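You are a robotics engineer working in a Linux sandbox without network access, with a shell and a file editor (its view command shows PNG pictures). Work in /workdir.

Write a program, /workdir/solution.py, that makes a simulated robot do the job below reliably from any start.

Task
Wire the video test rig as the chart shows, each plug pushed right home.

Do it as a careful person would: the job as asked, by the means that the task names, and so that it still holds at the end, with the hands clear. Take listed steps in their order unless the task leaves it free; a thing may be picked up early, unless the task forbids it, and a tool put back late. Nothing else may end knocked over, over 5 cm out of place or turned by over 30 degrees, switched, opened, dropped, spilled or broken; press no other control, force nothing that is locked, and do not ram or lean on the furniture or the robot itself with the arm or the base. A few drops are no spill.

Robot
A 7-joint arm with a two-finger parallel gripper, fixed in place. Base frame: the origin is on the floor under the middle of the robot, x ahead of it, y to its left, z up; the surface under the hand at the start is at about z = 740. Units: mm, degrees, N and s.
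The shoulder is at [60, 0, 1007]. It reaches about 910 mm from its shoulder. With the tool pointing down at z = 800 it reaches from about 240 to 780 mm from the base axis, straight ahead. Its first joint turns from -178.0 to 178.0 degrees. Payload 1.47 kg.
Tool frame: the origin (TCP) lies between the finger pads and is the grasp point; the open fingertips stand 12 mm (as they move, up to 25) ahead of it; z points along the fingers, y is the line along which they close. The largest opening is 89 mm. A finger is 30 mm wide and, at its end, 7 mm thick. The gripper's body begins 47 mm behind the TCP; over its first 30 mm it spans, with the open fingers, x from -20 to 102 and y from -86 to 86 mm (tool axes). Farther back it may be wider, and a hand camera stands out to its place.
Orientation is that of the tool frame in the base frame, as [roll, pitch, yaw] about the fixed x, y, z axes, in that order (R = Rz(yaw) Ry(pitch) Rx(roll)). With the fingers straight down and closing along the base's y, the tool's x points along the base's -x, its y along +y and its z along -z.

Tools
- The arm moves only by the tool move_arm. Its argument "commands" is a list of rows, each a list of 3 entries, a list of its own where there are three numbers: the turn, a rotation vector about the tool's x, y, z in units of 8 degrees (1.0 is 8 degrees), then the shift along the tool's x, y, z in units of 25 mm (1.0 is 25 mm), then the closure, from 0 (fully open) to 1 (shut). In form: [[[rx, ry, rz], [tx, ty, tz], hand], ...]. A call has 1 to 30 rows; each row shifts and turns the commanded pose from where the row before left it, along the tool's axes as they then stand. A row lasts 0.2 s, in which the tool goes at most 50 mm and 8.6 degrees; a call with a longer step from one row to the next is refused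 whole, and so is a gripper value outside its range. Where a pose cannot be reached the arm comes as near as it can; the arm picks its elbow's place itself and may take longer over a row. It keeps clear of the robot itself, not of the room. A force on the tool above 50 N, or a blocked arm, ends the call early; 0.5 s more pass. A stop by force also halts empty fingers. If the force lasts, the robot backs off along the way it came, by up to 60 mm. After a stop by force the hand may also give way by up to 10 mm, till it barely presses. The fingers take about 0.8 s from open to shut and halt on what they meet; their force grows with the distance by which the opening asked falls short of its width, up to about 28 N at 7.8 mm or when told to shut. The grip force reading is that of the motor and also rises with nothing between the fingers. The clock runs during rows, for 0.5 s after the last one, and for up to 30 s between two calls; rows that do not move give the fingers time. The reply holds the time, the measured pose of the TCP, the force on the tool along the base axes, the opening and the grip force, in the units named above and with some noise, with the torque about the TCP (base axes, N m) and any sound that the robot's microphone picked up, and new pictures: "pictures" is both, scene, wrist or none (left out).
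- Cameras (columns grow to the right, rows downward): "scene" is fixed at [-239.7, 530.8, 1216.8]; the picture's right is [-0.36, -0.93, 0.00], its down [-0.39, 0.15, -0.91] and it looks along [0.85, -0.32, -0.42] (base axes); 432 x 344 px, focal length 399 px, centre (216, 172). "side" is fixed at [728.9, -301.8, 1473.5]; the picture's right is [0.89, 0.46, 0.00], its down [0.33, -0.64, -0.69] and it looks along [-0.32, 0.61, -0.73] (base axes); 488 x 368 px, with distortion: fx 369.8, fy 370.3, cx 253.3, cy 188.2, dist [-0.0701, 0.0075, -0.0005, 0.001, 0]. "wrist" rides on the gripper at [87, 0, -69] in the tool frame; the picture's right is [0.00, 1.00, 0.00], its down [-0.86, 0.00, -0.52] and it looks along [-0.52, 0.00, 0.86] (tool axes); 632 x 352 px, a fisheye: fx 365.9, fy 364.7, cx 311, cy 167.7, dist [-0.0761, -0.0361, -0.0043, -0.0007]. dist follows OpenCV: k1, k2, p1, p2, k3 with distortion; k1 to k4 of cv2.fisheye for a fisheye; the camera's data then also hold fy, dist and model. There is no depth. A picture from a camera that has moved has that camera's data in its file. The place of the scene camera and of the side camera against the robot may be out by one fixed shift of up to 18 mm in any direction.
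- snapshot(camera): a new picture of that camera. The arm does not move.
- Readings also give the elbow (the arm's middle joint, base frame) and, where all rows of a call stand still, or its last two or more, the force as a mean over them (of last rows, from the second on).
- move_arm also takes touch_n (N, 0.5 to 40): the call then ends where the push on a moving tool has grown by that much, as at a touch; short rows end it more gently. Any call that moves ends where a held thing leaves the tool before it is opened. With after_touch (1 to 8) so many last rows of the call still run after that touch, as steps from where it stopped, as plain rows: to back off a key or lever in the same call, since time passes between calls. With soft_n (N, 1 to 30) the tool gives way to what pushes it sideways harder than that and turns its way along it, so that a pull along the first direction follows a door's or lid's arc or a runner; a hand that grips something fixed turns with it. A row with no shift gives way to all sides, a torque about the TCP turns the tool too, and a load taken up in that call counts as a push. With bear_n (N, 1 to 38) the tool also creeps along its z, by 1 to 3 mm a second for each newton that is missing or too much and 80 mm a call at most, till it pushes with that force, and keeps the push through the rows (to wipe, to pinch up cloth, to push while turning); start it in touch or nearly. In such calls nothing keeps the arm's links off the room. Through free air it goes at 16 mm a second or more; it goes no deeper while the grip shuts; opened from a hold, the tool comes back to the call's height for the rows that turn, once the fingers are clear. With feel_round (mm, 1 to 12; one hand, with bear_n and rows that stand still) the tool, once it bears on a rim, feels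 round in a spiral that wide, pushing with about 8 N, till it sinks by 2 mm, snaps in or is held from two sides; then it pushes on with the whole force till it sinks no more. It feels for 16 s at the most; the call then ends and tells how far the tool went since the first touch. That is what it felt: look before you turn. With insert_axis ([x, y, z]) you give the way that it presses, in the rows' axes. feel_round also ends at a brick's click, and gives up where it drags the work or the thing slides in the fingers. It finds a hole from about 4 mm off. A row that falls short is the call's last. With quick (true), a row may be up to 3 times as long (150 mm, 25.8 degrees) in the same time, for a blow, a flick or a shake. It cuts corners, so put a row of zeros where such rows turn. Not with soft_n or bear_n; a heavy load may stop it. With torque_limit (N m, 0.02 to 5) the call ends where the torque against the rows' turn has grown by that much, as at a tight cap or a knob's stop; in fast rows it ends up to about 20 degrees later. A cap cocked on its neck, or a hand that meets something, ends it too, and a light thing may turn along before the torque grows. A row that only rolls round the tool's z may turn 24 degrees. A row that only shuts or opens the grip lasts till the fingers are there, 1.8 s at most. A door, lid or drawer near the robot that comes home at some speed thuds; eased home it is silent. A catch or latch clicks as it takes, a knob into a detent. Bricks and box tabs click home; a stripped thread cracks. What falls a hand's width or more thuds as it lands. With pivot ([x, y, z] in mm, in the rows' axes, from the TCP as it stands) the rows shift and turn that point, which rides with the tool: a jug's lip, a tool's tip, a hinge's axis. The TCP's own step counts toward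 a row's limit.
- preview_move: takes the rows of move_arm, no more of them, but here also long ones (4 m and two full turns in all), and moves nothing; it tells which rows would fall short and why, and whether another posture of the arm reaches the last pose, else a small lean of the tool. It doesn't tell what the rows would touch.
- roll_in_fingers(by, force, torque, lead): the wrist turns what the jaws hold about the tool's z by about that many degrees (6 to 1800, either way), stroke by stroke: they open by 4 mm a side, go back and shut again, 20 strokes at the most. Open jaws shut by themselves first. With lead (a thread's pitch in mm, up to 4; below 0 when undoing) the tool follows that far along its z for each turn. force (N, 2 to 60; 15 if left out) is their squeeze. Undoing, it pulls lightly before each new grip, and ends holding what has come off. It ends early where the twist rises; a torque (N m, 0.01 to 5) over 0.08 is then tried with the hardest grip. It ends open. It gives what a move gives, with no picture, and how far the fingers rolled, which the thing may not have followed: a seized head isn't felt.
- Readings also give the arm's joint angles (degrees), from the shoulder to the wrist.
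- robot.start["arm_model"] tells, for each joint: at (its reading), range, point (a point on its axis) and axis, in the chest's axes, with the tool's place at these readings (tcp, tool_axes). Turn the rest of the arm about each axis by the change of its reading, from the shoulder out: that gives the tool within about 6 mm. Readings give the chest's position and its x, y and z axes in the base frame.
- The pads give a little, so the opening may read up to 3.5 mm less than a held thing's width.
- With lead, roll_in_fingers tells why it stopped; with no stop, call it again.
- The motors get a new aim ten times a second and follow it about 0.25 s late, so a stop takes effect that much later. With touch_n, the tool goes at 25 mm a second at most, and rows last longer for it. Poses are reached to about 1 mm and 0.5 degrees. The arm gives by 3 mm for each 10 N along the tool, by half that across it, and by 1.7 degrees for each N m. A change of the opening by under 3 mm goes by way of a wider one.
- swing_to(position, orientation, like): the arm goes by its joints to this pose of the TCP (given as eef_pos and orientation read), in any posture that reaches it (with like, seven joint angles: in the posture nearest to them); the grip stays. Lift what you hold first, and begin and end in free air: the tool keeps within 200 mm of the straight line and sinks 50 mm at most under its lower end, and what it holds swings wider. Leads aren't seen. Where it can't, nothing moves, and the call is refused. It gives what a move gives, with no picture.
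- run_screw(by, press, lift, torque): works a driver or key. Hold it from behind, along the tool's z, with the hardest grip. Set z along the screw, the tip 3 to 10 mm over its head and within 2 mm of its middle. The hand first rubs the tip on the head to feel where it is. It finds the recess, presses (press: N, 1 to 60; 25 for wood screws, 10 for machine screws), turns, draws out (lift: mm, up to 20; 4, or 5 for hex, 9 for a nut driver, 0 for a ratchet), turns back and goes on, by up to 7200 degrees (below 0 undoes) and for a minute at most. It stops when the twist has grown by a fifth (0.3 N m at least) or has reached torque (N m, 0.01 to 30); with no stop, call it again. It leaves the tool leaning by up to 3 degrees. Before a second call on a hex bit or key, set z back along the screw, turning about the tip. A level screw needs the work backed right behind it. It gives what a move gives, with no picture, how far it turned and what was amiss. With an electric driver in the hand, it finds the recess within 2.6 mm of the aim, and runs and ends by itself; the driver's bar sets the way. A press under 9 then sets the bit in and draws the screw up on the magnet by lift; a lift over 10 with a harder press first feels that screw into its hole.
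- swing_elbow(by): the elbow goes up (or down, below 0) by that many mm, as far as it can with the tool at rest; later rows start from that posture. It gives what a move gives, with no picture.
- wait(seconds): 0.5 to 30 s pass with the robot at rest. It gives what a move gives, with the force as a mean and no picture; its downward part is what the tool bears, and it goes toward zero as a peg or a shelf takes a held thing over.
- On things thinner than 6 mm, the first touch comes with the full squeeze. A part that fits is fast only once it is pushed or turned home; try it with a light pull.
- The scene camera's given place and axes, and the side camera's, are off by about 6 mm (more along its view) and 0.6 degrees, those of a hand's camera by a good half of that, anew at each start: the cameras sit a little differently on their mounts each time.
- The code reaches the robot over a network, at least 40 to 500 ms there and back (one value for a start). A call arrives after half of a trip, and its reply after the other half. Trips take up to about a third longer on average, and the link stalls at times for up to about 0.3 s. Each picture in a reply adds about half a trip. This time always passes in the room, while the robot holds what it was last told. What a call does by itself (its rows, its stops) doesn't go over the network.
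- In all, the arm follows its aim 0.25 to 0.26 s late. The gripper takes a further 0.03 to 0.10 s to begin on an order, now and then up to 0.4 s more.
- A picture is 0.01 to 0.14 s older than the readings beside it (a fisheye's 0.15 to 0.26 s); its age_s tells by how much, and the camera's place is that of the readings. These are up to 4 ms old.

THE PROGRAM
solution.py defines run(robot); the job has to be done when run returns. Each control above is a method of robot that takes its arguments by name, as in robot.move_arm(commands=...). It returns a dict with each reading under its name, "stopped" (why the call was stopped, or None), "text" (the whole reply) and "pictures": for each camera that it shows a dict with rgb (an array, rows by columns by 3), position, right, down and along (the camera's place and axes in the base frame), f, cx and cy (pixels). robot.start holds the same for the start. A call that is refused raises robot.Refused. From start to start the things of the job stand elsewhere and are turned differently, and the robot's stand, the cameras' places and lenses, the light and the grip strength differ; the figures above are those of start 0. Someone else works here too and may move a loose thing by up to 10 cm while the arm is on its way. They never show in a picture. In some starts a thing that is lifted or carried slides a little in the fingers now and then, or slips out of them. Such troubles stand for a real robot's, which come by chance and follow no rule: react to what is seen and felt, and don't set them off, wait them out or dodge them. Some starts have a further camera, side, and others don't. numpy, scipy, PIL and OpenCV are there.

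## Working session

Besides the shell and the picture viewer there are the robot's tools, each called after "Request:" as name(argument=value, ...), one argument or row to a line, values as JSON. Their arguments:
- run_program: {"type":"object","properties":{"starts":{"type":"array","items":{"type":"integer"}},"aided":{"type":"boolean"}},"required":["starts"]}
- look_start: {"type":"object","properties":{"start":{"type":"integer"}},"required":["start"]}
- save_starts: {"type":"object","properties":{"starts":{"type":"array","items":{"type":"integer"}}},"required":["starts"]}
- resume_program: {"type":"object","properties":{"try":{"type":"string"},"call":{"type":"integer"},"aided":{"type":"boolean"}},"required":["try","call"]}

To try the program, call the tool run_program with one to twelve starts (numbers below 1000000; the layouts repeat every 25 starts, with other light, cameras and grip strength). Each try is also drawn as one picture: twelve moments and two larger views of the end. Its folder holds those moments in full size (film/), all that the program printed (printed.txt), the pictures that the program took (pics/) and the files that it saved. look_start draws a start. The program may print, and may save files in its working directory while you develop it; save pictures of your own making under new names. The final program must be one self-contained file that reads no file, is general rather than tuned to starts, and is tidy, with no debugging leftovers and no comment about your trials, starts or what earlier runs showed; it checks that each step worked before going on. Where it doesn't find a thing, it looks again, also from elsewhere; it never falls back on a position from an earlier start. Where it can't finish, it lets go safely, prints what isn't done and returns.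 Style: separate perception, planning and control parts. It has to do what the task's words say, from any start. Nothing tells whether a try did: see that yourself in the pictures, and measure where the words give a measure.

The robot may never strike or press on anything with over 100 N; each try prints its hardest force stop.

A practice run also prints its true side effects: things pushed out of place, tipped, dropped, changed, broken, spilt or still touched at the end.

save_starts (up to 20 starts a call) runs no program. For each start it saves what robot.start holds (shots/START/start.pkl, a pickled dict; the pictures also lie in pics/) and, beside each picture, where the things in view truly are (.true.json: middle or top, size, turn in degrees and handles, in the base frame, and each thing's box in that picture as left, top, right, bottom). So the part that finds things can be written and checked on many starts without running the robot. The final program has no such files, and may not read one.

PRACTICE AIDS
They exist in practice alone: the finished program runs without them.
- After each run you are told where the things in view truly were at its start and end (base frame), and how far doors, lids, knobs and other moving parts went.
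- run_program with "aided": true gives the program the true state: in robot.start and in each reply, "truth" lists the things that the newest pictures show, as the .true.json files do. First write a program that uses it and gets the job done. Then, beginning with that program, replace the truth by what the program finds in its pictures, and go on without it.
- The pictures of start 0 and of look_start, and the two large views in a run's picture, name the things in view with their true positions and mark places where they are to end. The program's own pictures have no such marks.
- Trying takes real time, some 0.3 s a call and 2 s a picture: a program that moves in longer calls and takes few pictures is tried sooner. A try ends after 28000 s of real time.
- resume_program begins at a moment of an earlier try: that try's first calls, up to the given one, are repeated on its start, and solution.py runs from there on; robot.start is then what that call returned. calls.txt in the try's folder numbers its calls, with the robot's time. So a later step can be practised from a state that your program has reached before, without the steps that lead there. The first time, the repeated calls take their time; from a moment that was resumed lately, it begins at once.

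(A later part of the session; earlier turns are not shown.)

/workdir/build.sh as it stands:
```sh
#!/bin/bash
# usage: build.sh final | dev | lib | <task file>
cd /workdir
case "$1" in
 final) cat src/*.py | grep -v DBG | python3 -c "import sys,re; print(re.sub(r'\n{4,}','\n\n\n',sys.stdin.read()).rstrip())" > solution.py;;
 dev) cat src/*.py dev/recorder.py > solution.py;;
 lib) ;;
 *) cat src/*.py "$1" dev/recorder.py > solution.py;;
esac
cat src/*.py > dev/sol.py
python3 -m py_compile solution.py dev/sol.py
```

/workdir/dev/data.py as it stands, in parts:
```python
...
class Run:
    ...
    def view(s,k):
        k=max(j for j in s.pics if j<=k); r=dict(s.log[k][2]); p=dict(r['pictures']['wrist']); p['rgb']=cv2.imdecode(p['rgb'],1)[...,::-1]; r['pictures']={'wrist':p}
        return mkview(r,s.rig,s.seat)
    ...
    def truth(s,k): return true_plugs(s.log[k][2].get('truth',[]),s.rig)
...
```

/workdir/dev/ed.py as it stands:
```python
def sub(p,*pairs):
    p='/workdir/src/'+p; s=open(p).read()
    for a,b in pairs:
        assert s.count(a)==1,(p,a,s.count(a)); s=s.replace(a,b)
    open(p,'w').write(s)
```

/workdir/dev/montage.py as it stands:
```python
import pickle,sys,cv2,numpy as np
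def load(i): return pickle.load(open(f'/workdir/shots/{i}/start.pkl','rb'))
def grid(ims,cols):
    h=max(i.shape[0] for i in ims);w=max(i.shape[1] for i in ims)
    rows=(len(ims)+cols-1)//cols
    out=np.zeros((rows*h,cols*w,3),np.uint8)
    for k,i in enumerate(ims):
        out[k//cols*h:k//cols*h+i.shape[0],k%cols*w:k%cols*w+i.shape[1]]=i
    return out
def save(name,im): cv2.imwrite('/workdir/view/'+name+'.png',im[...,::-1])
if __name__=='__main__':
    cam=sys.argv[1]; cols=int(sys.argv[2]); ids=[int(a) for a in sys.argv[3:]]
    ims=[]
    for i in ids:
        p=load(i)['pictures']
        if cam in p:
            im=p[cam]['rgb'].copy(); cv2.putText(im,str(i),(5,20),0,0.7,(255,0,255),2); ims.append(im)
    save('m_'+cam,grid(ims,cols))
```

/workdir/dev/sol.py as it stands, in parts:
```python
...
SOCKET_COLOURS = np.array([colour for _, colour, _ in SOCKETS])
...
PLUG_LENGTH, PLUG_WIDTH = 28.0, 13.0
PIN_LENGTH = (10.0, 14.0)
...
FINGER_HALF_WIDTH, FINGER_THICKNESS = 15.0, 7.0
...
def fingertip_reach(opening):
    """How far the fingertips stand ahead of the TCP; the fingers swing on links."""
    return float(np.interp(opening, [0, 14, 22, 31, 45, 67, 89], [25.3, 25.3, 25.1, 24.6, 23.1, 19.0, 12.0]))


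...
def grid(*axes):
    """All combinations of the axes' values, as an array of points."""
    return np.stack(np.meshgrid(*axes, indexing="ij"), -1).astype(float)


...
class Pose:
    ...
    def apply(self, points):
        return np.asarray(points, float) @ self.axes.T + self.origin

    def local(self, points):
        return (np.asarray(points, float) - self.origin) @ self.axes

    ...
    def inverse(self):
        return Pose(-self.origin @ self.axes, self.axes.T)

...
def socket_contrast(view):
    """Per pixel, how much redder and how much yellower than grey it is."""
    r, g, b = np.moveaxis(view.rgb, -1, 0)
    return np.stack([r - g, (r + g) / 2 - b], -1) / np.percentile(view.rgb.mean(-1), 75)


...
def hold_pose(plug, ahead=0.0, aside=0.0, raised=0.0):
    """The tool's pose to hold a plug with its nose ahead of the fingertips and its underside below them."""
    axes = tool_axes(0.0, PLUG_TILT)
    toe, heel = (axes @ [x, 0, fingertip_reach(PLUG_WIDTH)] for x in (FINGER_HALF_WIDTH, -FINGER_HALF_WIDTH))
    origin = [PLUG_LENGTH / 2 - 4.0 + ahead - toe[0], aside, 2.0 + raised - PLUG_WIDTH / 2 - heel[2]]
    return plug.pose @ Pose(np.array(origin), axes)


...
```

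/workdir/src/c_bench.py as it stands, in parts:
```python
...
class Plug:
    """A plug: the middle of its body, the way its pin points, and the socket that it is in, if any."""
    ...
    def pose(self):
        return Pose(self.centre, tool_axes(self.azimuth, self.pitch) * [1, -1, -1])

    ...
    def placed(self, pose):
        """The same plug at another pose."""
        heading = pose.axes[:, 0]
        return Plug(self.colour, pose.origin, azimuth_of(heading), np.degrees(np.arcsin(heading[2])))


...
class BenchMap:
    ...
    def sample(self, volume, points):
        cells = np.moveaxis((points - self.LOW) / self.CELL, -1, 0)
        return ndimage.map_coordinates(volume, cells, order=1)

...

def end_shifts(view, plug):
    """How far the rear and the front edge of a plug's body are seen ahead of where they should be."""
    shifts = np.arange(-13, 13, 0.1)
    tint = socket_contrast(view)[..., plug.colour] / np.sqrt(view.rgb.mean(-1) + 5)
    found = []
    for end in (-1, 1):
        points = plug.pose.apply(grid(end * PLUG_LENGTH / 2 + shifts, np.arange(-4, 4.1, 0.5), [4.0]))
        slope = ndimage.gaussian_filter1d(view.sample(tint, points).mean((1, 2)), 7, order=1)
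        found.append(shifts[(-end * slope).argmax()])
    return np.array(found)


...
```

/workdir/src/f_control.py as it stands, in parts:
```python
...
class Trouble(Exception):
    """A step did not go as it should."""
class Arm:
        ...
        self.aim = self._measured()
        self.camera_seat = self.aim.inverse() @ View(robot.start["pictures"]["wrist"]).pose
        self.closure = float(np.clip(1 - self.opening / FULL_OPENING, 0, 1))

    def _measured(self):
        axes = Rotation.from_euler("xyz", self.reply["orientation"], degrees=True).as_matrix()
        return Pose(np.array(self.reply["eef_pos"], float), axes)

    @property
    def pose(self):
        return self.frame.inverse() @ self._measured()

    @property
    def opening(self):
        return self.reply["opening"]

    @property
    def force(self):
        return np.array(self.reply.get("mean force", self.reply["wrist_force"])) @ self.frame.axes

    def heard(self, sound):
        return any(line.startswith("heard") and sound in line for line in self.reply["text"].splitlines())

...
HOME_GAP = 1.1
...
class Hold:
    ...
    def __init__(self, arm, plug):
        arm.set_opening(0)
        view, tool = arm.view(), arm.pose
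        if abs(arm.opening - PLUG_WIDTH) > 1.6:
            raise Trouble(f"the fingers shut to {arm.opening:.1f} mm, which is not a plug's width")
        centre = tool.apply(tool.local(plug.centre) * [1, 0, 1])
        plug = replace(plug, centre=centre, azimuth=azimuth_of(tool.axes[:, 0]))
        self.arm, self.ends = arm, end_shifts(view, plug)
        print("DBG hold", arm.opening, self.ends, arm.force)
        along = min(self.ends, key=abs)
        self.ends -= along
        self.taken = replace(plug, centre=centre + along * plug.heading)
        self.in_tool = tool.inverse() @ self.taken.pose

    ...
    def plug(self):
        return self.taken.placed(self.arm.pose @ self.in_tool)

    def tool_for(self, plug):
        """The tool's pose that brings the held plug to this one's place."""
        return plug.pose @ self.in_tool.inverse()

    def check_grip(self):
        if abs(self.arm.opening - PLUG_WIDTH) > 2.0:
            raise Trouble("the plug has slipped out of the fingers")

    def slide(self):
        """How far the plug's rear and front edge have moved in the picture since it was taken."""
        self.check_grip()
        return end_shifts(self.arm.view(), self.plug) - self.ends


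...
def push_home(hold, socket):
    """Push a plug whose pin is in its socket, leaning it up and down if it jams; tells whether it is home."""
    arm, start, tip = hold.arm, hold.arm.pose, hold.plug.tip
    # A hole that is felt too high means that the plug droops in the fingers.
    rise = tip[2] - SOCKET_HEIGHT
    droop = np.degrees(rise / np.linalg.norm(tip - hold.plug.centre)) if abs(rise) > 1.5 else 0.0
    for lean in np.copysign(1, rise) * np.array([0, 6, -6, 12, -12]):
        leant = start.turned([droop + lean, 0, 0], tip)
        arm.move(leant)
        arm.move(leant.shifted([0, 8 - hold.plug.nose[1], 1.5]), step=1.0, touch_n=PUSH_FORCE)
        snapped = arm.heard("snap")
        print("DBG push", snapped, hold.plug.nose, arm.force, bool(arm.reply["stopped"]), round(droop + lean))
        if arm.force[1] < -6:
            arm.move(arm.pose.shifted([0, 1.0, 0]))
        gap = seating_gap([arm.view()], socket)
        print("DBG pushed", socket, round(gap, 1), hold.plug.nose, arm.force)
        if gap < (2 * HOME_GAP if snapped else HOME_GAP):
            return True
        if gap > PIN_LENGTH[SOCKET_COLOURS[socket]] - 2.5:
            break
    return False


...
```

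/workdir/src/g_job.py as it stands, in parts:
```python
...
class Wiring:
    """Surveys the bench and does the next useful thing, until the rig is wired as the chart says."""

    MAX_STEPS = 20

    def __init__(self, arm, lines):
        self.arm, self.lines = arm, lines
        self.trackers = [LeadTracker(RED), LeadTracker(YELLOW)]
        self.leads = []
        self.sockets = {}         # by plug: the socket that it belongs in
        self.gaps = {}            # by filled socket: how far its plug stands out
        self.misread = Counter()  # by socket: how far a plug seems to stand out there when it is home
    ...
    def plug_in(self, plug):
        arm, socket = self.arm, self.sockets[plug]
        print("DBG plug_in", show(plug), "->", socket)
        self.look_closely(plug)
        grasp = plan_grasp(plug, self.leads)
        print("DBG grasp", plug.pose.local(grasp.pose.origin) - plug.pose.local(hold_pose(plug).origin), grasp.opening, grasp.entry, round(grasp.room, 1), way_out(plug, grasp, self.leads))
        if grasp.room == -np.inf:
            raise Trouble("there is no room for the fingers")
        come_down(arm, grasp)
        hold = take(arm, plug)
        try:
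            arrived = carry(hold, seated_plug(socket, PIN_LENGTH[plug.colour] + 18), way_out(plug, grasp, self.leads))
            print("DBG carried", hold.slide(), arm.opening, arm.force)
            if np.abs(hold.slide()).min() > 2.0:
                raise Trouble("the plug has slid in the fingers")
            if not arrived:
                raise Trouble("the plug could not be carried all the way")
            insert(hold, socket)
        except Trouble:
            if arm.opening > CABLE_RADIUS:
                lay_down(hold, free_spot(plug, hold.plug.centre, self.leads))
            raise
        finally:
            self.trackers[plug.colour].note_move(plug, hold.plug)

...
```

View /workdir/view/z.png

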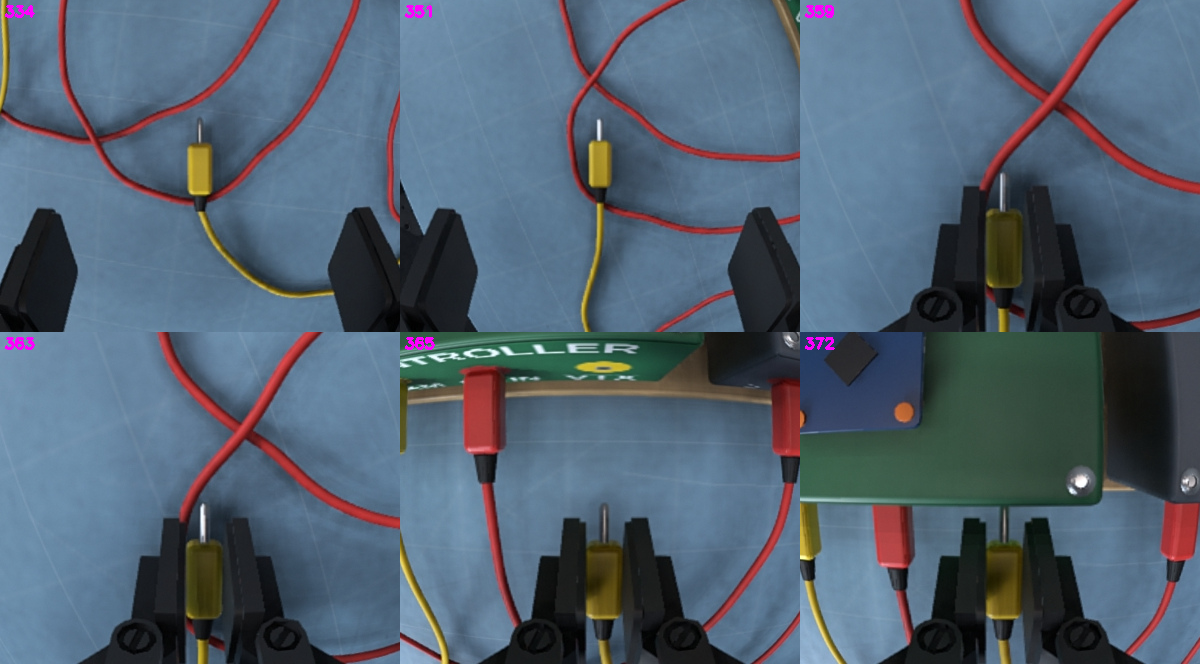

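```bash
cd /workdir && for f in runs/01[23]_*/out.txt; do grep -A2 "DBG grasp" $f | grep -v "^--" | paste - - - | sed "s#^#$(dirname $f | cut -d/ -f2) #" ; done | sed 's/DBG //g' | grep -v "\] 24 \[0. 0. 0.\]" | cut -c1-230 | awk '{$1=$1};1' | head -70
```

```text
012_start10 [162] grasp [0. 0. 0.] 24 [ 0. -8. 0.] 2.7 [ 7.41 -3. 0. ] [167] down [-0.49 0.3 -0.38] False [0.57 0.42 0. ] [169] hold 13.2 [-0.1 0.9] [0.13 0.23 0.18]
012_start11 [135] grasp [0. 1.5 0. ] 21 [ 0. 24. 0.] 3.3 [-23.2 -6.13 0. ] [143] down [-0.68 0.28 0.28] False [ 0.42 -0.71 -0.3 ] [145] hold 12.9 [0.5 0.7] [-0.16 -0.07 0.33]
012_start11 [173] grasp [0. 0. 0.] 24 [ 0. 16. 0.] 2.5 [-15.64 3.38 0. ] [178] down [ 0.34 -0.24 -0.02] False [-0.35 0.21 1.3 ] [180] hold 13.3 [-0.3 0.2] [ 0.1 -0.35 0.06]
012_start11 [281] grasp [-3. -1.5 0. ] 21 [0. 0. 0.] 1.3 [ 15.96 -15.24 0. ] [286] down [-0.21 -0.47 -0.22] False [0.21 0.78 0.7 ] [288] hold 13.3 [0.2 0.2] [-0.13 0.04 0.18]
012_start12 [232] grasp [-0. 1.5 0. ] 21 [32. 24. 0.] -1.3 [-23.92 2. 0. ] [239] down [ 0.27 -0.34 -0.5 ] False [-0.71 2.83 1.1 ] [241] hold 13.1 [-0.3 0.2] [-0.17 1.36 0.98]
012_start12 [267] grasp [0. 0. 0.] 24 [ 8. -16. 0.] 3.3 [ 11.48 -11.14 0. ] [274] down [ 0.38 -0.46 -0.2 ] False [ 0.57 -0.42 0.6 ] [276] hold 13.5 [-0.6 0.3] [0.01 0.37 0.79]
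012_start12 [304] grasp [-0. -1.5 0. ] 21 [0. 0. 0.] 4.0 [0. 0. 0.] [311] down [-0.07 -0.79 -0.2 ] False [ 0.99 -0.71 0.4 ] [313] hold 13.2 [-0.6 -0.2] [0.04 0.13 1.2 ]
012_start4 [132] grasp [0. 0. 0.] 24 [24. 24. 0.] 3.1 [-23.66 -4.01 0. ] [138] down [-0.53 -0.12 0.29] False [-0.85 0.28 -0.8 ] [140] hold 12.8 [0.5 0.3] [-0.26 0.16 0.56]
012_start5 [98] grasp [0. 0. 0.] 24 [16. 20. 0.] 4.5 [-19.99 0.46 0. ] [103] down [ 0.38 -0.55 -0.1 ] False [0.28 0.57 0.1 ] [105] hold 13.1 [0.1 0.8] [ 0.21 -0.18 0.01]
012_start5 [165] grasp [0. 0. 0.] 24 [8. 0. 0.] 5.2 [0. 0. 0.] [170] down [ 0.1 -0.28 0. ] False [ 0.21 0.21 -0.8 ] [172] hold 13.1 [-0.6 -0. ] [ 0.13 -0.06 0.01]
012_start7 [101] grasp [0. 0. 0.] 24 [0. 4. 0.] 3.3 [-3.6 -1.75 0. ] [105] down [-0.59 0.47 -0.1 ] False [-0.78 -0.78 -0.3 ] [107] hold 13.2 [0.2 0.5] [-0.23 -0.03 0.52]
012_start7 [165] grasp [0. 0. 0.] 24 [16. 0. 0.] 2.1 [0. 0. 0.] [174] down [ 0.18 -0.68 0.12] False [-0.42 0.71 0.1 ] [176] hold 13.1 [-3.6 -4.6] [-0.07 0.17 -0.15]
013_start114 [230] grasp [0. 0. 0.] 24 [ 0. -20. 0.] 3.1 [18.5 7.61 0. ] [234] down [-0.34 -0.11 -0.52] False [-0.49 0.64 0. ] [236] hold 13.3 [-0.2 -0. ] [0.1 0.04 0.28]
013_start115 [133] grasp [0. 0. 0.] 24 [ 32. -20. 0.] 3.1 [ 13.99 -14.29 0. ] [138] down [-0.18 -0.04 0.77] False [-0.78 0.35 -0.4 ] [140] hold 13.3 [-0.3 0.3] [0.31 0.83 0.72]
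013_start116 [239] grasp [-0. -1.5 0. ] 21 [ 16. -24. 0.] 3.0 [ 15.73 -18.13 0. ] [243] down [-0.38 -0. -0.06] False [0.28 0.14 0.1 ] [245] hold 13.6 [0.4 0.9] [0.11 0.1 0.44]
013_start116 [334] grasp [0. 1.5 0. ] 21 [16. 0. 0.] 1.8 [0. 0. 0.] [338] down [-1.66 16.11 4.24] True [-0.35 0.21 1.6 ] [338] Looking again: the fingers stopped 17 mm short of their place.
013_start116 [351] grasp [0. 0. 0.] 24 [16. 0. 0.] -0.1 [0. 0. 0.] [357] down [-0.19 0.21 0.74] False [-2.97 2.4 6.7 ] [359] hold 13.0 [9.3 9.6] [-2.94 -2.49 7.69]
013_start117 [283] grasp [0. 0. 0.] 24 [ 0. -20. 0.] 2.8 [ 12.93 -15.26 0. ] [287] down [-0.59 0.31 -0.3 ] False [ 0.42 -0.57 0.4 ] [289] hold 13.0 [-0.4 0.3] [-0.08 -0.01 0.07]
013_start117 [343] grasp [0. 0. 0.] 24 [8. 0. 0.] 5.3 [0. 0. 0.] [349] down [-0.36 -0.45 -0.3 ] False [-0.21 -0.78 -0.9 ] [351] hold 12.9 [-0.3 0.4] [0.14 0.08 0.12]
013_start119 [127] grasp [0. 0. 0.] 24 [16. 0. 0.] 4.8 [0. 0. 0.] [135] down [ 0.49 -0.24 -0.3 ] False [-0.07 0.35 0.5 ] [137] hold 13.2 [0.2 0.2] [-0.25 0.04 0.14]
013_start119 [226] grasp [0. 0. 0.] 24 [ 0. -8. 0.] 2.8 [ 3.37 -7.26 0. ] [230] down [ 0.64 0.07 -0.1 ] False [ 0.14 0.28 -0.6 ] [232] hold 13.1 [-0.5 -0.2] [ 0.08 -0.04 0.47]
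013_start120 [97] grasp [0. 0. 0.] 24 [0. 8. 0.] 4.4 [-7.81 -1.73 0. ] [101] down [ 0.68 -0.12 -0.32] False [-0.07 0.21 0.5 ] [103] hold 13.0 [-0.2 0.2] [-0. -0.23 0.37]
013_start121 [278] grasp [0. 0. 0.] 24 [ 0. -12. 0.] 3.2 [ 7.79 -9.13 0. ] [282] down [-0.47 0.17 -0.48] False [-0.28 -0.71 -0.2 ] [284] hold 13.4 [-0.2 0.1] [-0.13 0.13 0.34]
013_start121 [310] grasp [0. 0. 0.] 24 [24. 20. 0.] 3.1 [-19.38 -4.94 0. ] [315] down [-0.33 0.18 0.02] False [ 0. 0.71 -0.1 ] [317] hold 12.7 [1.4 1.6] [-0.24 0.52 -0.03]
013_start121 [340] grasp [0. 0. 0.] 24 [0. 4. 0.] 3.8 [-2.75 -2.9 0. ] [344] down [ 0.01 0.11 -0.28] False [ 0.64 -0.5 0.1 ] [346] hold 13.1 [ 0.1 -0. ] [-0.17 -0.03 0.19]
013_start122 [267] grasp [0. 0. 0.] 24 [ 0. 12. 0.] 4.0 [ -5.96 -10.42 0. ] [274] down [-0.03 -0.29 -0.33] False [ 0.64 -0.07 1. ] [276] hold 13.2 [ 0.3 -0. ] [-0.12 0.09 0.21]
013_start122 [330] grasp [ 0. -0. 1.5] 24 [24. 0. 0.] 1.4 [0. 0. 0.] [335] down [ 0.15 0.33 -0.54] False [-1.34 -0.35 -0.1 ] [337] hold 13.1 [1. 0.7] [-0.37 0.2 -0.18]
013_start123 [164] grasp [0. 0. 0.] 24 [ 0. 16. 0.] 2.7 [-14.93 5.74 0. ] [172] down [ 0.37 -0.34 -0.33] False [0.57 0.42 0.7 ] [174] hold 13.1 [-0. 0.3] [0.56 0.25 1.39]
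013_start124 [199] grasp [0. 0. 0.] 24 [32. 12. 0.] 2.8 [-10.74 -5.36 0. ] [206] down [ 0.18 0.27 -0.56] False [0.71 1.98 0.8 ] [208] hold 13.2 [-0. 0.1] [-0.06 1.45 0.17]
013_start124 [270] grasp [-0. -1.5 0. ] 21 [0. 0. 0.] 4.7 [0. 0. 0.] [277] down [-0.08 -0.67 -0.36] False [ 0.57 -0. 0.6 ] [279] hold 13.0 [-0.1 0.2] [ 0.05 -0.02 0.82]
```

```bash
cd /workdir/dev && cat data.py sm.py
```

```text
import sys,json,time,pickle,glob; sys.path.insert(0,'/workdir/dev')
from montage import save, grid as mgrid
from sol import *
import sol
np.set_printoptions(suppress=True,precision=2,linewidth=200)
def getlog(name): return pickle.load(open(glob.glob(f'/workdir/runs/{name}')[0]+'/log.pkl','rb'))
def toolpose(r): return Pose(np.array(r['eef_pos'],float),Rotation.from_euler('xyz',r['orientation'],degrees=True).as_matrix())
def views(log):
    return [View(r['pictures']['wrist'],toolpose(r),r['opening']) for n,kw,r in log[1:] if 'wrist' in r.get('pictures',{})]
G=[1,7,10,12,13,17,21,23]
def mkview(r,rig=None,seat=None):
    v=View(r['pictures']['wrist']); t=toolpose(r)
    if rig is not None: t=rig.inverse()@t
    else: seat=t.inverse()@v.pose
    v.mount(t,seat,r['opening']); v.reply=r; return v
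def views(log,rig=None,seat=None): return [mkview(r,rig,seat) for n,kw,r in log[1:] if 'wrist' in r.get('pictures',{}) and 'eef_pos' in r]
def gathered(s):
    rig,seat=pickle.load(open('/workdir/dev/cal.pkl','rb'))[s]; log=getlog(f'006_start{s}'); return views(log,rig,seat),rig,log
def true_plugs(truth,rig):
    out=[]
    for t in truth:
        if 'plug' not in t['name']: continue
        c=int('yellow' in t['name']); az=t['yaw']+90; p=np.array(t['centre'])-2*c*direction(az)
        out.append((c,rig.local(p),wrap(az-azimuth_of(rig.axes[:,0])),t.get('tilt')))
    return out
def drawmap(B,P=(),leads=(),k=1):
    m=B.shares[:2].max(-1); b=B.shares[2][...,3]
    im=(m[0][...,None]*[255,0,0]+m[1][...,None]*[255,255,0]+b[...,None]*[0,40,110]+B.unseen[...,2,None]*[50,50,50]).clip(0,255).astype(np.uint8)
    im=cv2.resize(np.ascontiguousarray(im.transpose(1,0,2)[::-1]),None,fx=k,fy=k)
    def px(p): q=((p-B.LOW)/B.CELL)[...,:2]+.5; q[...,1]=B.SHAPE[1]-q[...,1]; return (q*k).astype(np.int32)
    for p in P: cv2.line(im,tuple(px(p.centre)),tuple(px(p.tip+5*p.heading)),(0,255,0) if p.socket is None else (255,255,255),1)
    for l,c in zip(leads,[(0,255,255),(255,255,255),(0,255,0),(255,0,255),(0,0,255)]): cv2.polylines(im,[px(l.cable)],False,c,1)
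    return im
def unplain(o):
    if isinstance(o,(list,tuple)): return type(o)(unplain(x) for x in o)
    if isinstance(o,dict) and '_' in o: return getattr(sol,o['_'])(**{k:unplain(v) for k,v in o.items() if k in getattr(sol,o['_']).__dataclass_fields__})
    return o
class Run:
    def __init__(s,name):
        s.dir=sorted(glob.glob(f'/workdir/runs/*{name}'))[-1]; s.log=pickle.load(open(s.dir+'/log.pkl','rb')); s.notes=unplain(pickle.load(open(s.dir+'/notes.pkl','rb')))
        s.rig,s.seat=[n[1:] for n in s.notes if n[0]=='cal'][0]; s.surveys=[n[1:] for n in s.notes if n[0]=='survey']
        s.pics=[k for k,(n,kw,r) in enumerate(s.log) if 'wrist' in r.get('pictures',{})]
        if s.dir.split('/')[-1]<'009':
            rig=s.rig; s.rig=None; V=[s.view(k) for k in s.pics if 5<=k<=10]; s.rig,s.seat,e=calibrate(find_rig(V[0]),V[0].tool.inverse()@V[0].pose,V)
    def view(s,k):
        k=max(j for j in s.pics if j<=k); r=dict(s.log[k][2]); p=dict(r['pictures']['wrist']); p['rgb']=cv2.imdecode(p['rgb'],1)[...,::-1]; r['pictures']={'wrist':p}
        return mkview(r,s.rig,s.seat)
    def bench(s,i):
        k,n,f=s.surveys[i][:3]; return BenchMap([s.view(j) for j in [j for j in s.pics if j<=k][-n:]])
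    def leads(s,i): return sum([f or [] for f in s.surveys[i][2]],[])
    def truth(s,k): return true_plugs(s.log[k][2].get('truth',[]),s.rig)
def sketch(leads,k=.55,label=''):
    im=np.full((int(350*k),int(720*k),3),(70,100,130),np.uint8)
    def px(p): return (np.stack([p[...,0]+130,10-p[...,1]],-1)*k*16).astype(np.int32)
    for p,c in zip(SOCKET_PLACES,SOCKET_COLOURS): cv2.circle(im,tuple(px(p+[0,5,0])),40,[(255,0,0),(255,255,0)][c],-1,cv2.LINE_AA,4)
    for l in leads:
        c=[(255,40,40),(255,255,0)][l.plugs[0].colour]; cv2.polylines(im,[px(l.cable)],False,c,1,cv2.LINE_AA,4)
        for p in l.plugs:
            cv2.line(im,tuple(px(p.centre)),tuple(px(p.tip)),(255,255,255),1,cv2.LINE_AA,4); cv2.line(im,tuple(px(p.centre)),tuple(px(p.tail)),(0,0,0),2,cv2.LINE_AA,4)
            cv2.fillConvexPoly(im,px(p.pose.apply([[14,6,0],[14,-6,0],[-14,-6,0],[-14,6,0]])),c,cv2.LINE_AA,4)
    cv2.putText(im,str(label),(3,im.shape[0]-5),0,.45,(255,255,255),1); im[-1]=0; im[:,-1]=0; return im
from data import *
import re,os
verbose=len(sys.argv)>2
for d in sorted(glob.glob(f'/workdir/runs/{sys.argv[1]}*'),key=lambda d:(d.split('_start')[0],int(d.split('start')[-1].split('_')[0]))):
    name=d.split('/')[-1]; L=open(d+'/out.txt').read().replace('DBG ','').split('\n'); W=[l.split() for l in L if len(l.split())>1]
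    n=lambda k:sum(w[1]==k for w in W)
    print('==',name,*[f'{k}:{n(k)}' for k in('plug_in','probe','push_again','draw_out','unplug') if n(k)],'minmargin',min([int(w[-1]) for w in W if w[1]=='trace'] or [0]),'|',' '.join(W[-1][1:])[:40])
    for w in W:
        if w[1] in('Looking','Stopped:','unplug') or verbose and w[1] in('draw_out','push_again'): print('   ',' '.join(w)[:150].replace('Looking again: ',''))
```

```bash
cd /workdir/dev && cat > e1.py <<'EOF'
from ed import sub
sub('c_bench.py',('''def end_shifts(view, plug):
    """How far the rear and the front edge of a plug's body are seen ahead of where they should be."""
    shifts = np.arange(-13, 13, 0.1)
    tint = socket_contrast(view)[..., plug.colour] / np.sqrt(view.rgb.mean(-1) + 5)
    found = []
    for end in (-1, 1):
        points = plug.pose.apply(grid(end * PLUG_LENGTH / 2 + shifts, np.arange(-4, 4.1, 0.5), [4.0]))
        slope = ndimage.gaussian_filter1d(view.sample(tint, points).mean((1, 2)), 7, order=1)
        found.append(shifts[(-end * slope).argmax()])
    return np.array(found)
''','''def tint_along(view, plug, places):
    """How strongly the view shows the plug's colour at these distances ahead of its middle."""
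    tint = socket_contrast(view)[..., plug.colour] / np.sqrt(view.rgb.mean(-1) + 5)
    return view.sample(tint, plug.pose.apply(grid(places, np.arange(-4, 4.1, 0.5), [4.0]))).mean((1, 2))


def body_shift(view, plug):
    """Roughly how far a plug's body is seen ahead of where it should be."""
    places = np.arange(-45.0, 46.0)
    return places[ndimage.uniform_filter1d(tint_along(view, plug, places), int(PLUG_LENGTH) + 1).argmax()]


def end_shifts(view, plug):
    """How far the rear and the front edge of a plug's body are seen ahead of where they should be."""
    shifts = np.arange(-13, 13, 0.1)
    slopes = [-end * ndimage.gaussian_filter1d(tint_along(view, plug, end * PLUG_LENGTH / 2 + shifts), 7, order=1)
              for end in (-1, 1)]
    return shifts[np.argmax(slopes, 1)]
'''))
EOF
python3 e1.py; cd .. && ./build.sh lib; cd dev; cat > t20.py <<'EOF'
from data import *
import re
from multiprocessing import Pool
def job(d):
    R=Run(d.split('/')[-1]); out=[]
    for l in open(d+'/out.txt'):
        m=re.match(r'\[(\d+)\] DBG (hold|carried|probe|pushed) ',l)
        if not m: continue
        k=int(m[1]); v=R.view(k); g=v.tool.apply([5,0,25]); T=R.truth(k)
        if not T: continue
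        c,q,az,tl=min(T,key=lambda t:np.linalg.norm(t[1]-g))
        p0=Plug(c,np.zeros(3),0.0); p=p0.placed(v.tool@(hold_pose(p0).inverse()@p0.pose))
        true=p.pose.local(q)[0]
        out.append((d[-8:],k,m[2],true,body_shift(v,p),*end_shifts(v,p)))
    return out
if __name__=='__main__':
    O=sum(Pool(6).map(job,sorted(glob.glob('/workdir/runs/01[23]_*'))),[])
    for kind in('hold','carried','probe','pushed'):
        e=np.array([[o[4]-o[3],o[5]-o[3],o[6]-o[3]] for o in O if o[2]==kind]); print(kind,len(e),np.median(e,0),e.std(0),e.min(0),e.max(0))
    for o in O:
        if abs(o[4]-o[3])>2.5 or abs(o[3])>5: print(o[:3],np.array(o[3:]))
EOF
nproc; time python3 t20.py | head -60
```

```text
2
hold 178 [-0.13 -0.36 -0.02] [0.83 2.76 3.  ] [-5.51 -1.71 -6.5 ] [ 0.93 25.57 26.97]
carried 171 [-0.12 -0.39 -0.02] [3.44 2.04 1.13] [-44.9   -1.71  -0.96] [ 1.29 25.62 14.12]
probe 214 [-0.   -0.26  0.12] [0.49 1.83 1.06] [-1.41 -1.54 -1.17] [ 1.35 25.65 14.55]
pushed 177 [-1.01 -0.28 -6.39] [2.81 2.05 1.32] [-8.28 -2.06 -8.36] [ 1.55 25.93  3.43]
('_start10', 49, 'pushed') [ 0.08 -5.   -0.2  -5.1 ]
('_start10', 121, 'pushed') [ 0.53 -7.   -0.7  -6.3 ]
('_start10', 264, 'hold') [ 2.51 -3.    0.8  -2.6 ]
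('_start10', 268, 'pushed') [ 2.28 -4.    0.8  -3.3 ]
('_start10', 312, 'hold') [ 1.86 -3.    0.5  -2.8 ]
('_start10', 316, 'pushed') [ 1.76 -4.    0.5  -3.4 ]
('_start10', 527, 'pushed') [ 1.45 -5.    0.4  -4.7 ]
('_start11', 157, 'pushed') [ 0.09 -6.    0.3  -6.2 ]
('_start11', 266, 'pushed') [ 0.07 -7.    0.3  -6.2 ]
('_start11', 369, 'pushed') [ 0.33 -6.    0.4  -5.9 ]
('_start12', 79, 'pushed') [ 0.64 -5.    0.9  -4.6 ]
('_start12', 216, 'pushed') [-0.2 -6.  -0.5 -6.2]
('_start12', 287, 'pushed') [ 0.34 -6.   -0.3  -6.  ]
('2_start4', 151, 'pushed') [ 0.22 -7.    0.7  -6.4 ]
('2_start4', 244, 'pushed') [ 0.37 -3.   -0.   -2.5 ]
('2_start4', 337, 'pushed') [-0.47 -7.   -0.4  -7.  ]
('2_start5', 82, 'pushed') [ 0.73 -7.    0.2  -6.6 ]
('2_start5', 260, 'pushed') [ 0.28 -8.   -0.5  -7.3 ]
('2_start5', 325, 'pushed') [ 0.44 -7.   -0.   -6.4 ]
('2_start7', 116, 'pushed') [-0.71 -5.   -0.1  -4.9 ]
('2_start7', 392, 'pushed') [-0.4 -6.  -0.  -5.6]
('start114', 114, 'pushed') [-0.15 -7.   -0.1  -6.8 ]
('start114', 150, 'pushed') [-0.19 -7.   -0.   -6.2 ]
('start114', 310, 'pushed') [-0.37 -6.   -0.1  -6.3 ]
('start115', 80, 'pushed') [ 0.75 -7.   -0.3  -6.3 ]
('start115', 214, 'pushed') [ 0.2 -8.  -0.9 -7.4]
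('start115', 280, 'pushed') [ 0.33 -6.   -0.3  -6.1 ]
('start116', 38, 'carried') [ -0.1 -45.    0.8   1. ]
('start116', 47, 'pushed') [ 0.39 -6.    0.8  -5.3 ]
('start116', 151, 'pushed') [-0.3 -6.   0.2 -6. ]
('start116', 320, 'pushed') [ 1.16 -6.    0.3  -5.7 ]
('start116', 359, 'hold') [-15.43 -16.     9.8   10.4 ]
('start116', 363, 'hold') [-15.37 -16.    10.2   11.6 ]
('start116', 365, 'carried') [-15.62 -16.    10.    -1.5 ]
('start116', 369, 'probe') [-15.55 -16.    10.1   -1.  ]
('start116', 372, 'pushed') [-15.83 -16.    10.1  -12.4 ]
('start117', 111, 'pushed') [ 0.4 -7.  -0.1 -6.4]
('start117', 196, 'pushed') [ 0.43 -6.    0.3  -6.2 ]
('start117', 298, 'pushed') [ 0.15 -7.   -0.1  -7.  ]
('start118', 81, 'pushed') [ 0.81 -5.    0.3  -4.8 ]
('start118', 292, 'pushed') [-0.77 -6.   -1.   -6.2 ]
('start118', 313, 'hold') [ 1.44 -4.   -0.2  -3.6 ]
('start118', 317, 'pushed') [ 1.28 -4.   -0.2  -4.2 ]
('start118', 383, 'pushed') [ 0.17 -5.   -0.2  -5.1 ]
('start119', 146, 'pushed') [ 0.97 -6.    0.7  -5.3 ]
('start119', 177, 'pushed') [ 1.67 -5.    0.1  -4.5 ]
('start119', 284, 'pushed') [-0.86 -7.   -0.7  -6.7 ]
('start120', 45, 'pushed') [-0.41 -8.   -0.4  -7.8 ]
('start120', 208, 'pushed') [ 0.05 -8.   -0.2  -7.6 ]
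('start120', 273, 'pushed') [ 0.26 -7.   -0.   -7.1 ]
('start121', 156, 'pushed') [ 0.1 -7.  -0.1 -6.9]
('start121', 262, 'pushed') [ 0.48 -7.   -0.5  -7.4 ]
('start121', 293, 'pushed') [ 0.67 -7.   -0.   -6.8 ]
('start122', 46, 'pushed') [ 0.02 -7.    0.4  -6.4 ]
('start122', 79, 'pushed') [ 1.34 -6.    1.   -5.9 ]
('start122', 213, 'pushed') [-0.88 -8.   -0.6  -7.4 ]
real	0m15.318s
user	0m28.646s
sys	0m0.351s
```

```bash
cd /workdir/dev && cat > e2.py <<'EOF'
from ed import sub
sub('c_bench.py',('''    places = np.arange(-45.0, 46.0)
    return places[ndimage.uniform_filter1d(tint_along(view, plug, places), int(PLUG_LENGTH) + 1).argmax()]


def end_shifts(view, plug):
    """How far the rear and the front edge of a plug's body are seen ahead of where they should be."""
    shifts = np.arange(-13, 13, 0.1)
''','''    places = np.arange(-38.0, 39.0)
    sums = np.convolve(tint_along(view, plug, places), np.ones(int(PLUG_LENGTH) + 1), "valid")
    return places[sums.argmax()] + PLUG_LENGTH / 2


def end_shifts(view, plug, about=0.0):
    """How far the rear and the front edge of a plug's body are seen ahead of where they should be."""
    shifts = about + np.arange(-13, 13, 0.1)
'''))
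EOF
python3 e2.py; cd .. && ./build.sh lib; cd dev; sed -i 's/\*end_shifts(v,p))/*end_shifts(v,p,body_shift(v,p)))/; s/if abs(o\[4\]-o\[3\])>2.5 or abs(o\[3\])>5:/if o[2]!="pushed" and (abs(o[4]-o[3])>2.5 or abs(o[3])>5 or abs(o[5]-o[3])>2):/' t20.py; python3 t20.py | head -60
```

```text
hold 178 [-0.13 -0.39 -0.02] [0.83 0.49 1.09] [-5.51 -1.71 -6.5 ] [0.93 0.94 4.3 ]
carried 171 [-0.12 -0.4  -0.02] [0.45 0.46 0.35] [-1.16 -1.71 -0.96] [1.29 1.79 1.1 ]
probe 214 [-0.   -0.27  0.12] [0.49 0.48 0.39] [-1.41 -1.54 -1.17] [1.35 1.02 1.05]
pushed 177 [-1.01 -0.3  -6.39] [2.81 0.56 1.24] [-8.28 -2.06 -8.36] [1.55 1.65 1.33]
('_start10', 264, 'hold') [ 2.51 -3.    0.8  -2.6 ]
('_start10', 312, 'hold') [ 1.86 -3.    0.5  -2.8 ]
('start116', 359, 'hold') [-15.43 -16.   -16.5  -14.6 ]
('start116', 363, 'hold') [-15.37 -16.   -16.2  -14.3 ]
('start116', 365, 'carried') [-15.62 -16.   -16.6  -14.8 ]
('start116', 369, 'probe') [-15.55 -16.   -16.6  -14.9 ]
('start118', 313, 'hold') [ 1.44 -4.   -0.2  -3.6 ]
```

```bash
cd /workdir && cat runs/01[23]_*/out.txt | grep "DBG push " | sed 's/\[[^]]*\]//g' | awk '{print $3,$4,$5}' | sort | uniq -c; cat runs/01[23]_*/out.txt | grep "DBG pushed " | awk '{print $5}' | sort -n | uniq -c | tr '\n' ';'; echo; grep -h -A1 "DBG push False" runs/01[23]_*/out.txt | cut -c1-150 | head -30; grep -h "Looking" runs/01[23]_*/out.txt
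```

```text
      7 False False 0
    164 True False 0
      3 True False 5
      2 True False 6
      1 True False 7
      1 -7.5;      1 -0.9;      1 -0.8;      2 -0.7;      9 -0.6;     10 -0.5;     10 -0.4;     11 -0.3;     15 -0.2;     17 -0.1;      9 0.0;     12 0.1;     11 0.2;     10 0.3;      9 0.4;      7 0.5;      9 0.6;      2 0.7;      5 0.8;     10 0.9;      4 1.0;      6 1.1;      3 1.2;      2 1.3;      1 1.5;
[144] DBG push False [189.7   -0.92  40.09] [ -1.49 -16.47   5.7 ] False 0
[146] DBG pushed 4 1.1 [189.78  -0.95  40.14] [ 0.33 -0.28 -0.16]
--
[266] DBG push False [150.05  -0.77  40.03] [  0.35 -19.16   7.8 ] False 0
[268] DBG pushed 3 0.9 [150.1   -0.77  40.03] [ 0.68 -2.74  0.88]
--
[290] DBG push False [189.67  -0.61  40.03] [  0.7  -16.69   6.8 ] False 0
[292] DBG pushed 4 0.8 [189.65  -0.64  39.99] [ 0.62 -3.28  3.28]
--
[314] DBG push False [150.33  -0.67  39.89] [  0.13 -19.23   8.8 ] False 0
[316] DBG pushed 3 0.7 [150.32  -0.7   39.84] [ 0.51 -3.14  3.09]
--
[266] DBG push False [40.01 -0.78 39.98] [  2.27 -18.53   6.4 ] False 0
[268] DBG pushed 1 0.9 [40.06 -0.86 39.88] [ 0.48 -2.74  0.93]
--
[371] DBG push False [189.97   7.44  42.  ] [ 0.64 -0.21 -0.8 ] False 0
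[372] DBG pushed 4 -7.5 [189.96   7.37  42.1 ] [-0.18  0.03 -0.22]
--
[315] DBG push False [149.96  -0.74  39.74] [ -0.93 -18.74   6.8 ] False 0
[317] DBG pushed 3 -0.1 [149.99  -0.74  39.75] [ 0.63 -2.67  0.85]
[338] Looking again: the fingers stopped 17 mm short of their place.
```

```bash
cd /workdir && cat runs/01[23]_*/out.txt | grep "DBG push " | sed 's/.*\] \[//; s/\].*//' | awk '{printf "%d\n",$2}' | sort -n | uniq -c | tr '\n' ';'
cd dev && cat > e3.py <<'EOF'
from ed import sub
sub('f_control.py',
('''        self.arm, self.ends = arm, end_shifts(view, plug)
''','''        self.arm, self.ends = arm, end_shifts(view, plug, body_shift(view, plug))
'''),
('''    def tool_for(self, plug):
''','''    @property
    def overhang(self):
        """How far the plug's nose stands ahead of the fingertips."""
        return PLUG_LENGTH / 2 - self.in_tool.local([FINGER_HALF_WIDTH, 0, fingertip_reach(PLUG_WIDTH)])[0]

    def tool_for(self, plug):
'''),
('''    def check_grip(self):
        if abs(self.arm.opening - PLUG_WIDTH) > 2.0:
            raise Trouble("the plug has slipped out of the fingers")

''',''),
('''        self.check_grip()
        return end_shifts(self.arm.view(), self.plug) - self.ends
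''','''        view = self.arm.view()
        if abs(self.arm.opening - PLUG_WIDTH) > 2.0:
            raise Trouble("the plug has slipped out of the fingers")
        return end_shifts(view, self.plug, body_shift(view, self.plug)) - self.ends
'''),
('''        snapped = arm.heard("snap")
''','''        snapped, resisted = arm.heard("snap"), arm.force[1] < -6
'''),
('''        if arm.force[1] < -6:
''','''        if resisted:
'''),
('''        if gap < (2 * HOME_GAP if snapped else HOME_GAP):
            return True
''','''        if abs(gap) < 2 * HOME_GAP and (snapped or resisted and gap < HOME_GAP):
            return True
'''),
('''        if gap > PIN_LENGTH[SOCKET_COLOURS[socket]] - 2.5:
''','''        if not 0 < gap < PIN_LENGTH[SOCKET_COLOURS[socket]] - 2.5:
'''))
sub('g_job.py',('''            if not arrived:
''','''            if not 1.0 < hold.overhang < 12.0:
                raise Trouble("the plug sits badly in the fingers")
            if not arrived:
'''))
EOF
python3 e3.py; cd ..; ./build.sh lib; grep -B2 -A6 "\[144\] DBG push False" runs/01[23]_*/out.txt | cut -c1-200
```

```text
      4 -21;      7 -20;     21 -19;     34 -18;     28 -17;     33 -16;     24 -15;     16 -14;      5 -13;      3 -12;      1 -11;      1 0;runs/012_start10/out.txt-[140] DBG down [-0.2  -0.01 -0.76] False [ 0.28  0.42 -0.2 ]
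runs/012_start10/out.txt-[142] DBG hold 13.0 [ 0.5 -3.6] [-0.23  0.11 -0.17]
runs/012_start10/out.txt:[144] DBG push False [189.7   -0.92  40.09] [ -1.49 -16.47   5.7 ] False 0
runs/012_start10/out.txt-[146] DBG pushed 4 1.1 [189.78  -0.95  40.14] [ 0.33 -0.28 -0.16]
runs/012_start10/out.txt-[156] DBG trace 0 [9, 13, 8] margin 121
runs/012_start10/out.txt-[156] DBG trace 1 [17, 6] margin 127
runs/012_start10/out.txt-[156] DBG gaps 3:1.3 4:1.4 8:1.3
runs/012_start10/out.txt-[159] DBG plug_in R [233.6 -63.4   6.5] az 68.0 p 0.0 -> 6
runs/012_start10/out.txt-[162] DBG close R [233.4 -63.9   8.1] az 67.9 p 4.0 0.95
```

```bash
cd /workdir && sed -i 's/MAX_STEPS = 20/MAX_STEPS = 40/' src/g_job.py && ./build.sh final && awk 'length>120{print FILENAME": "FNR": "length}' solution.py; python3 - <<'EOF'
import ast,re,collections
s=open('/workdir/solution.py').read()
t=ast.parse(s)
names=set()
for n in ast.walk(t):
    if isinstance(n,(ast.FunctionDef,ast.ClassDef)): names.add(n.name)
    if isinstance(n,ast.Name) and isinstance(n.ctx,ast.Store): names.add(n.id)
    if isinstance(n,ast.alias): names.add(n.asname or n.name)
    if isinstance(n,ast.Attribute) and isinstance(n.ctx,ast.Store): names.add(n.attr)
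    if isinstance(n,ast.arg): names.add(n.arg)
print([n for n in names if len(re.findall(r'\b'+n+r'\b',s))<2])
EOF
python3 -m pyflakes solution.py 2>&1 | head; grep -n "NOTES\|now()\|show(" solution.py
```

```text
['CAMERA_SQUINT', 'run', 'BENCH_EDGE_Y', '__matmul__', 'COLOUR_NAMES']
python3.13: No module named pyflakes
```

```bash
cd /workdir && sed -i '/^CAMERA_SQUINT/d; /^BENCH_EDGE_Y/d; /^COLOUR_NAMES/d' src/a_head.py && ./build.sh dev
```

```text
(no output)
```

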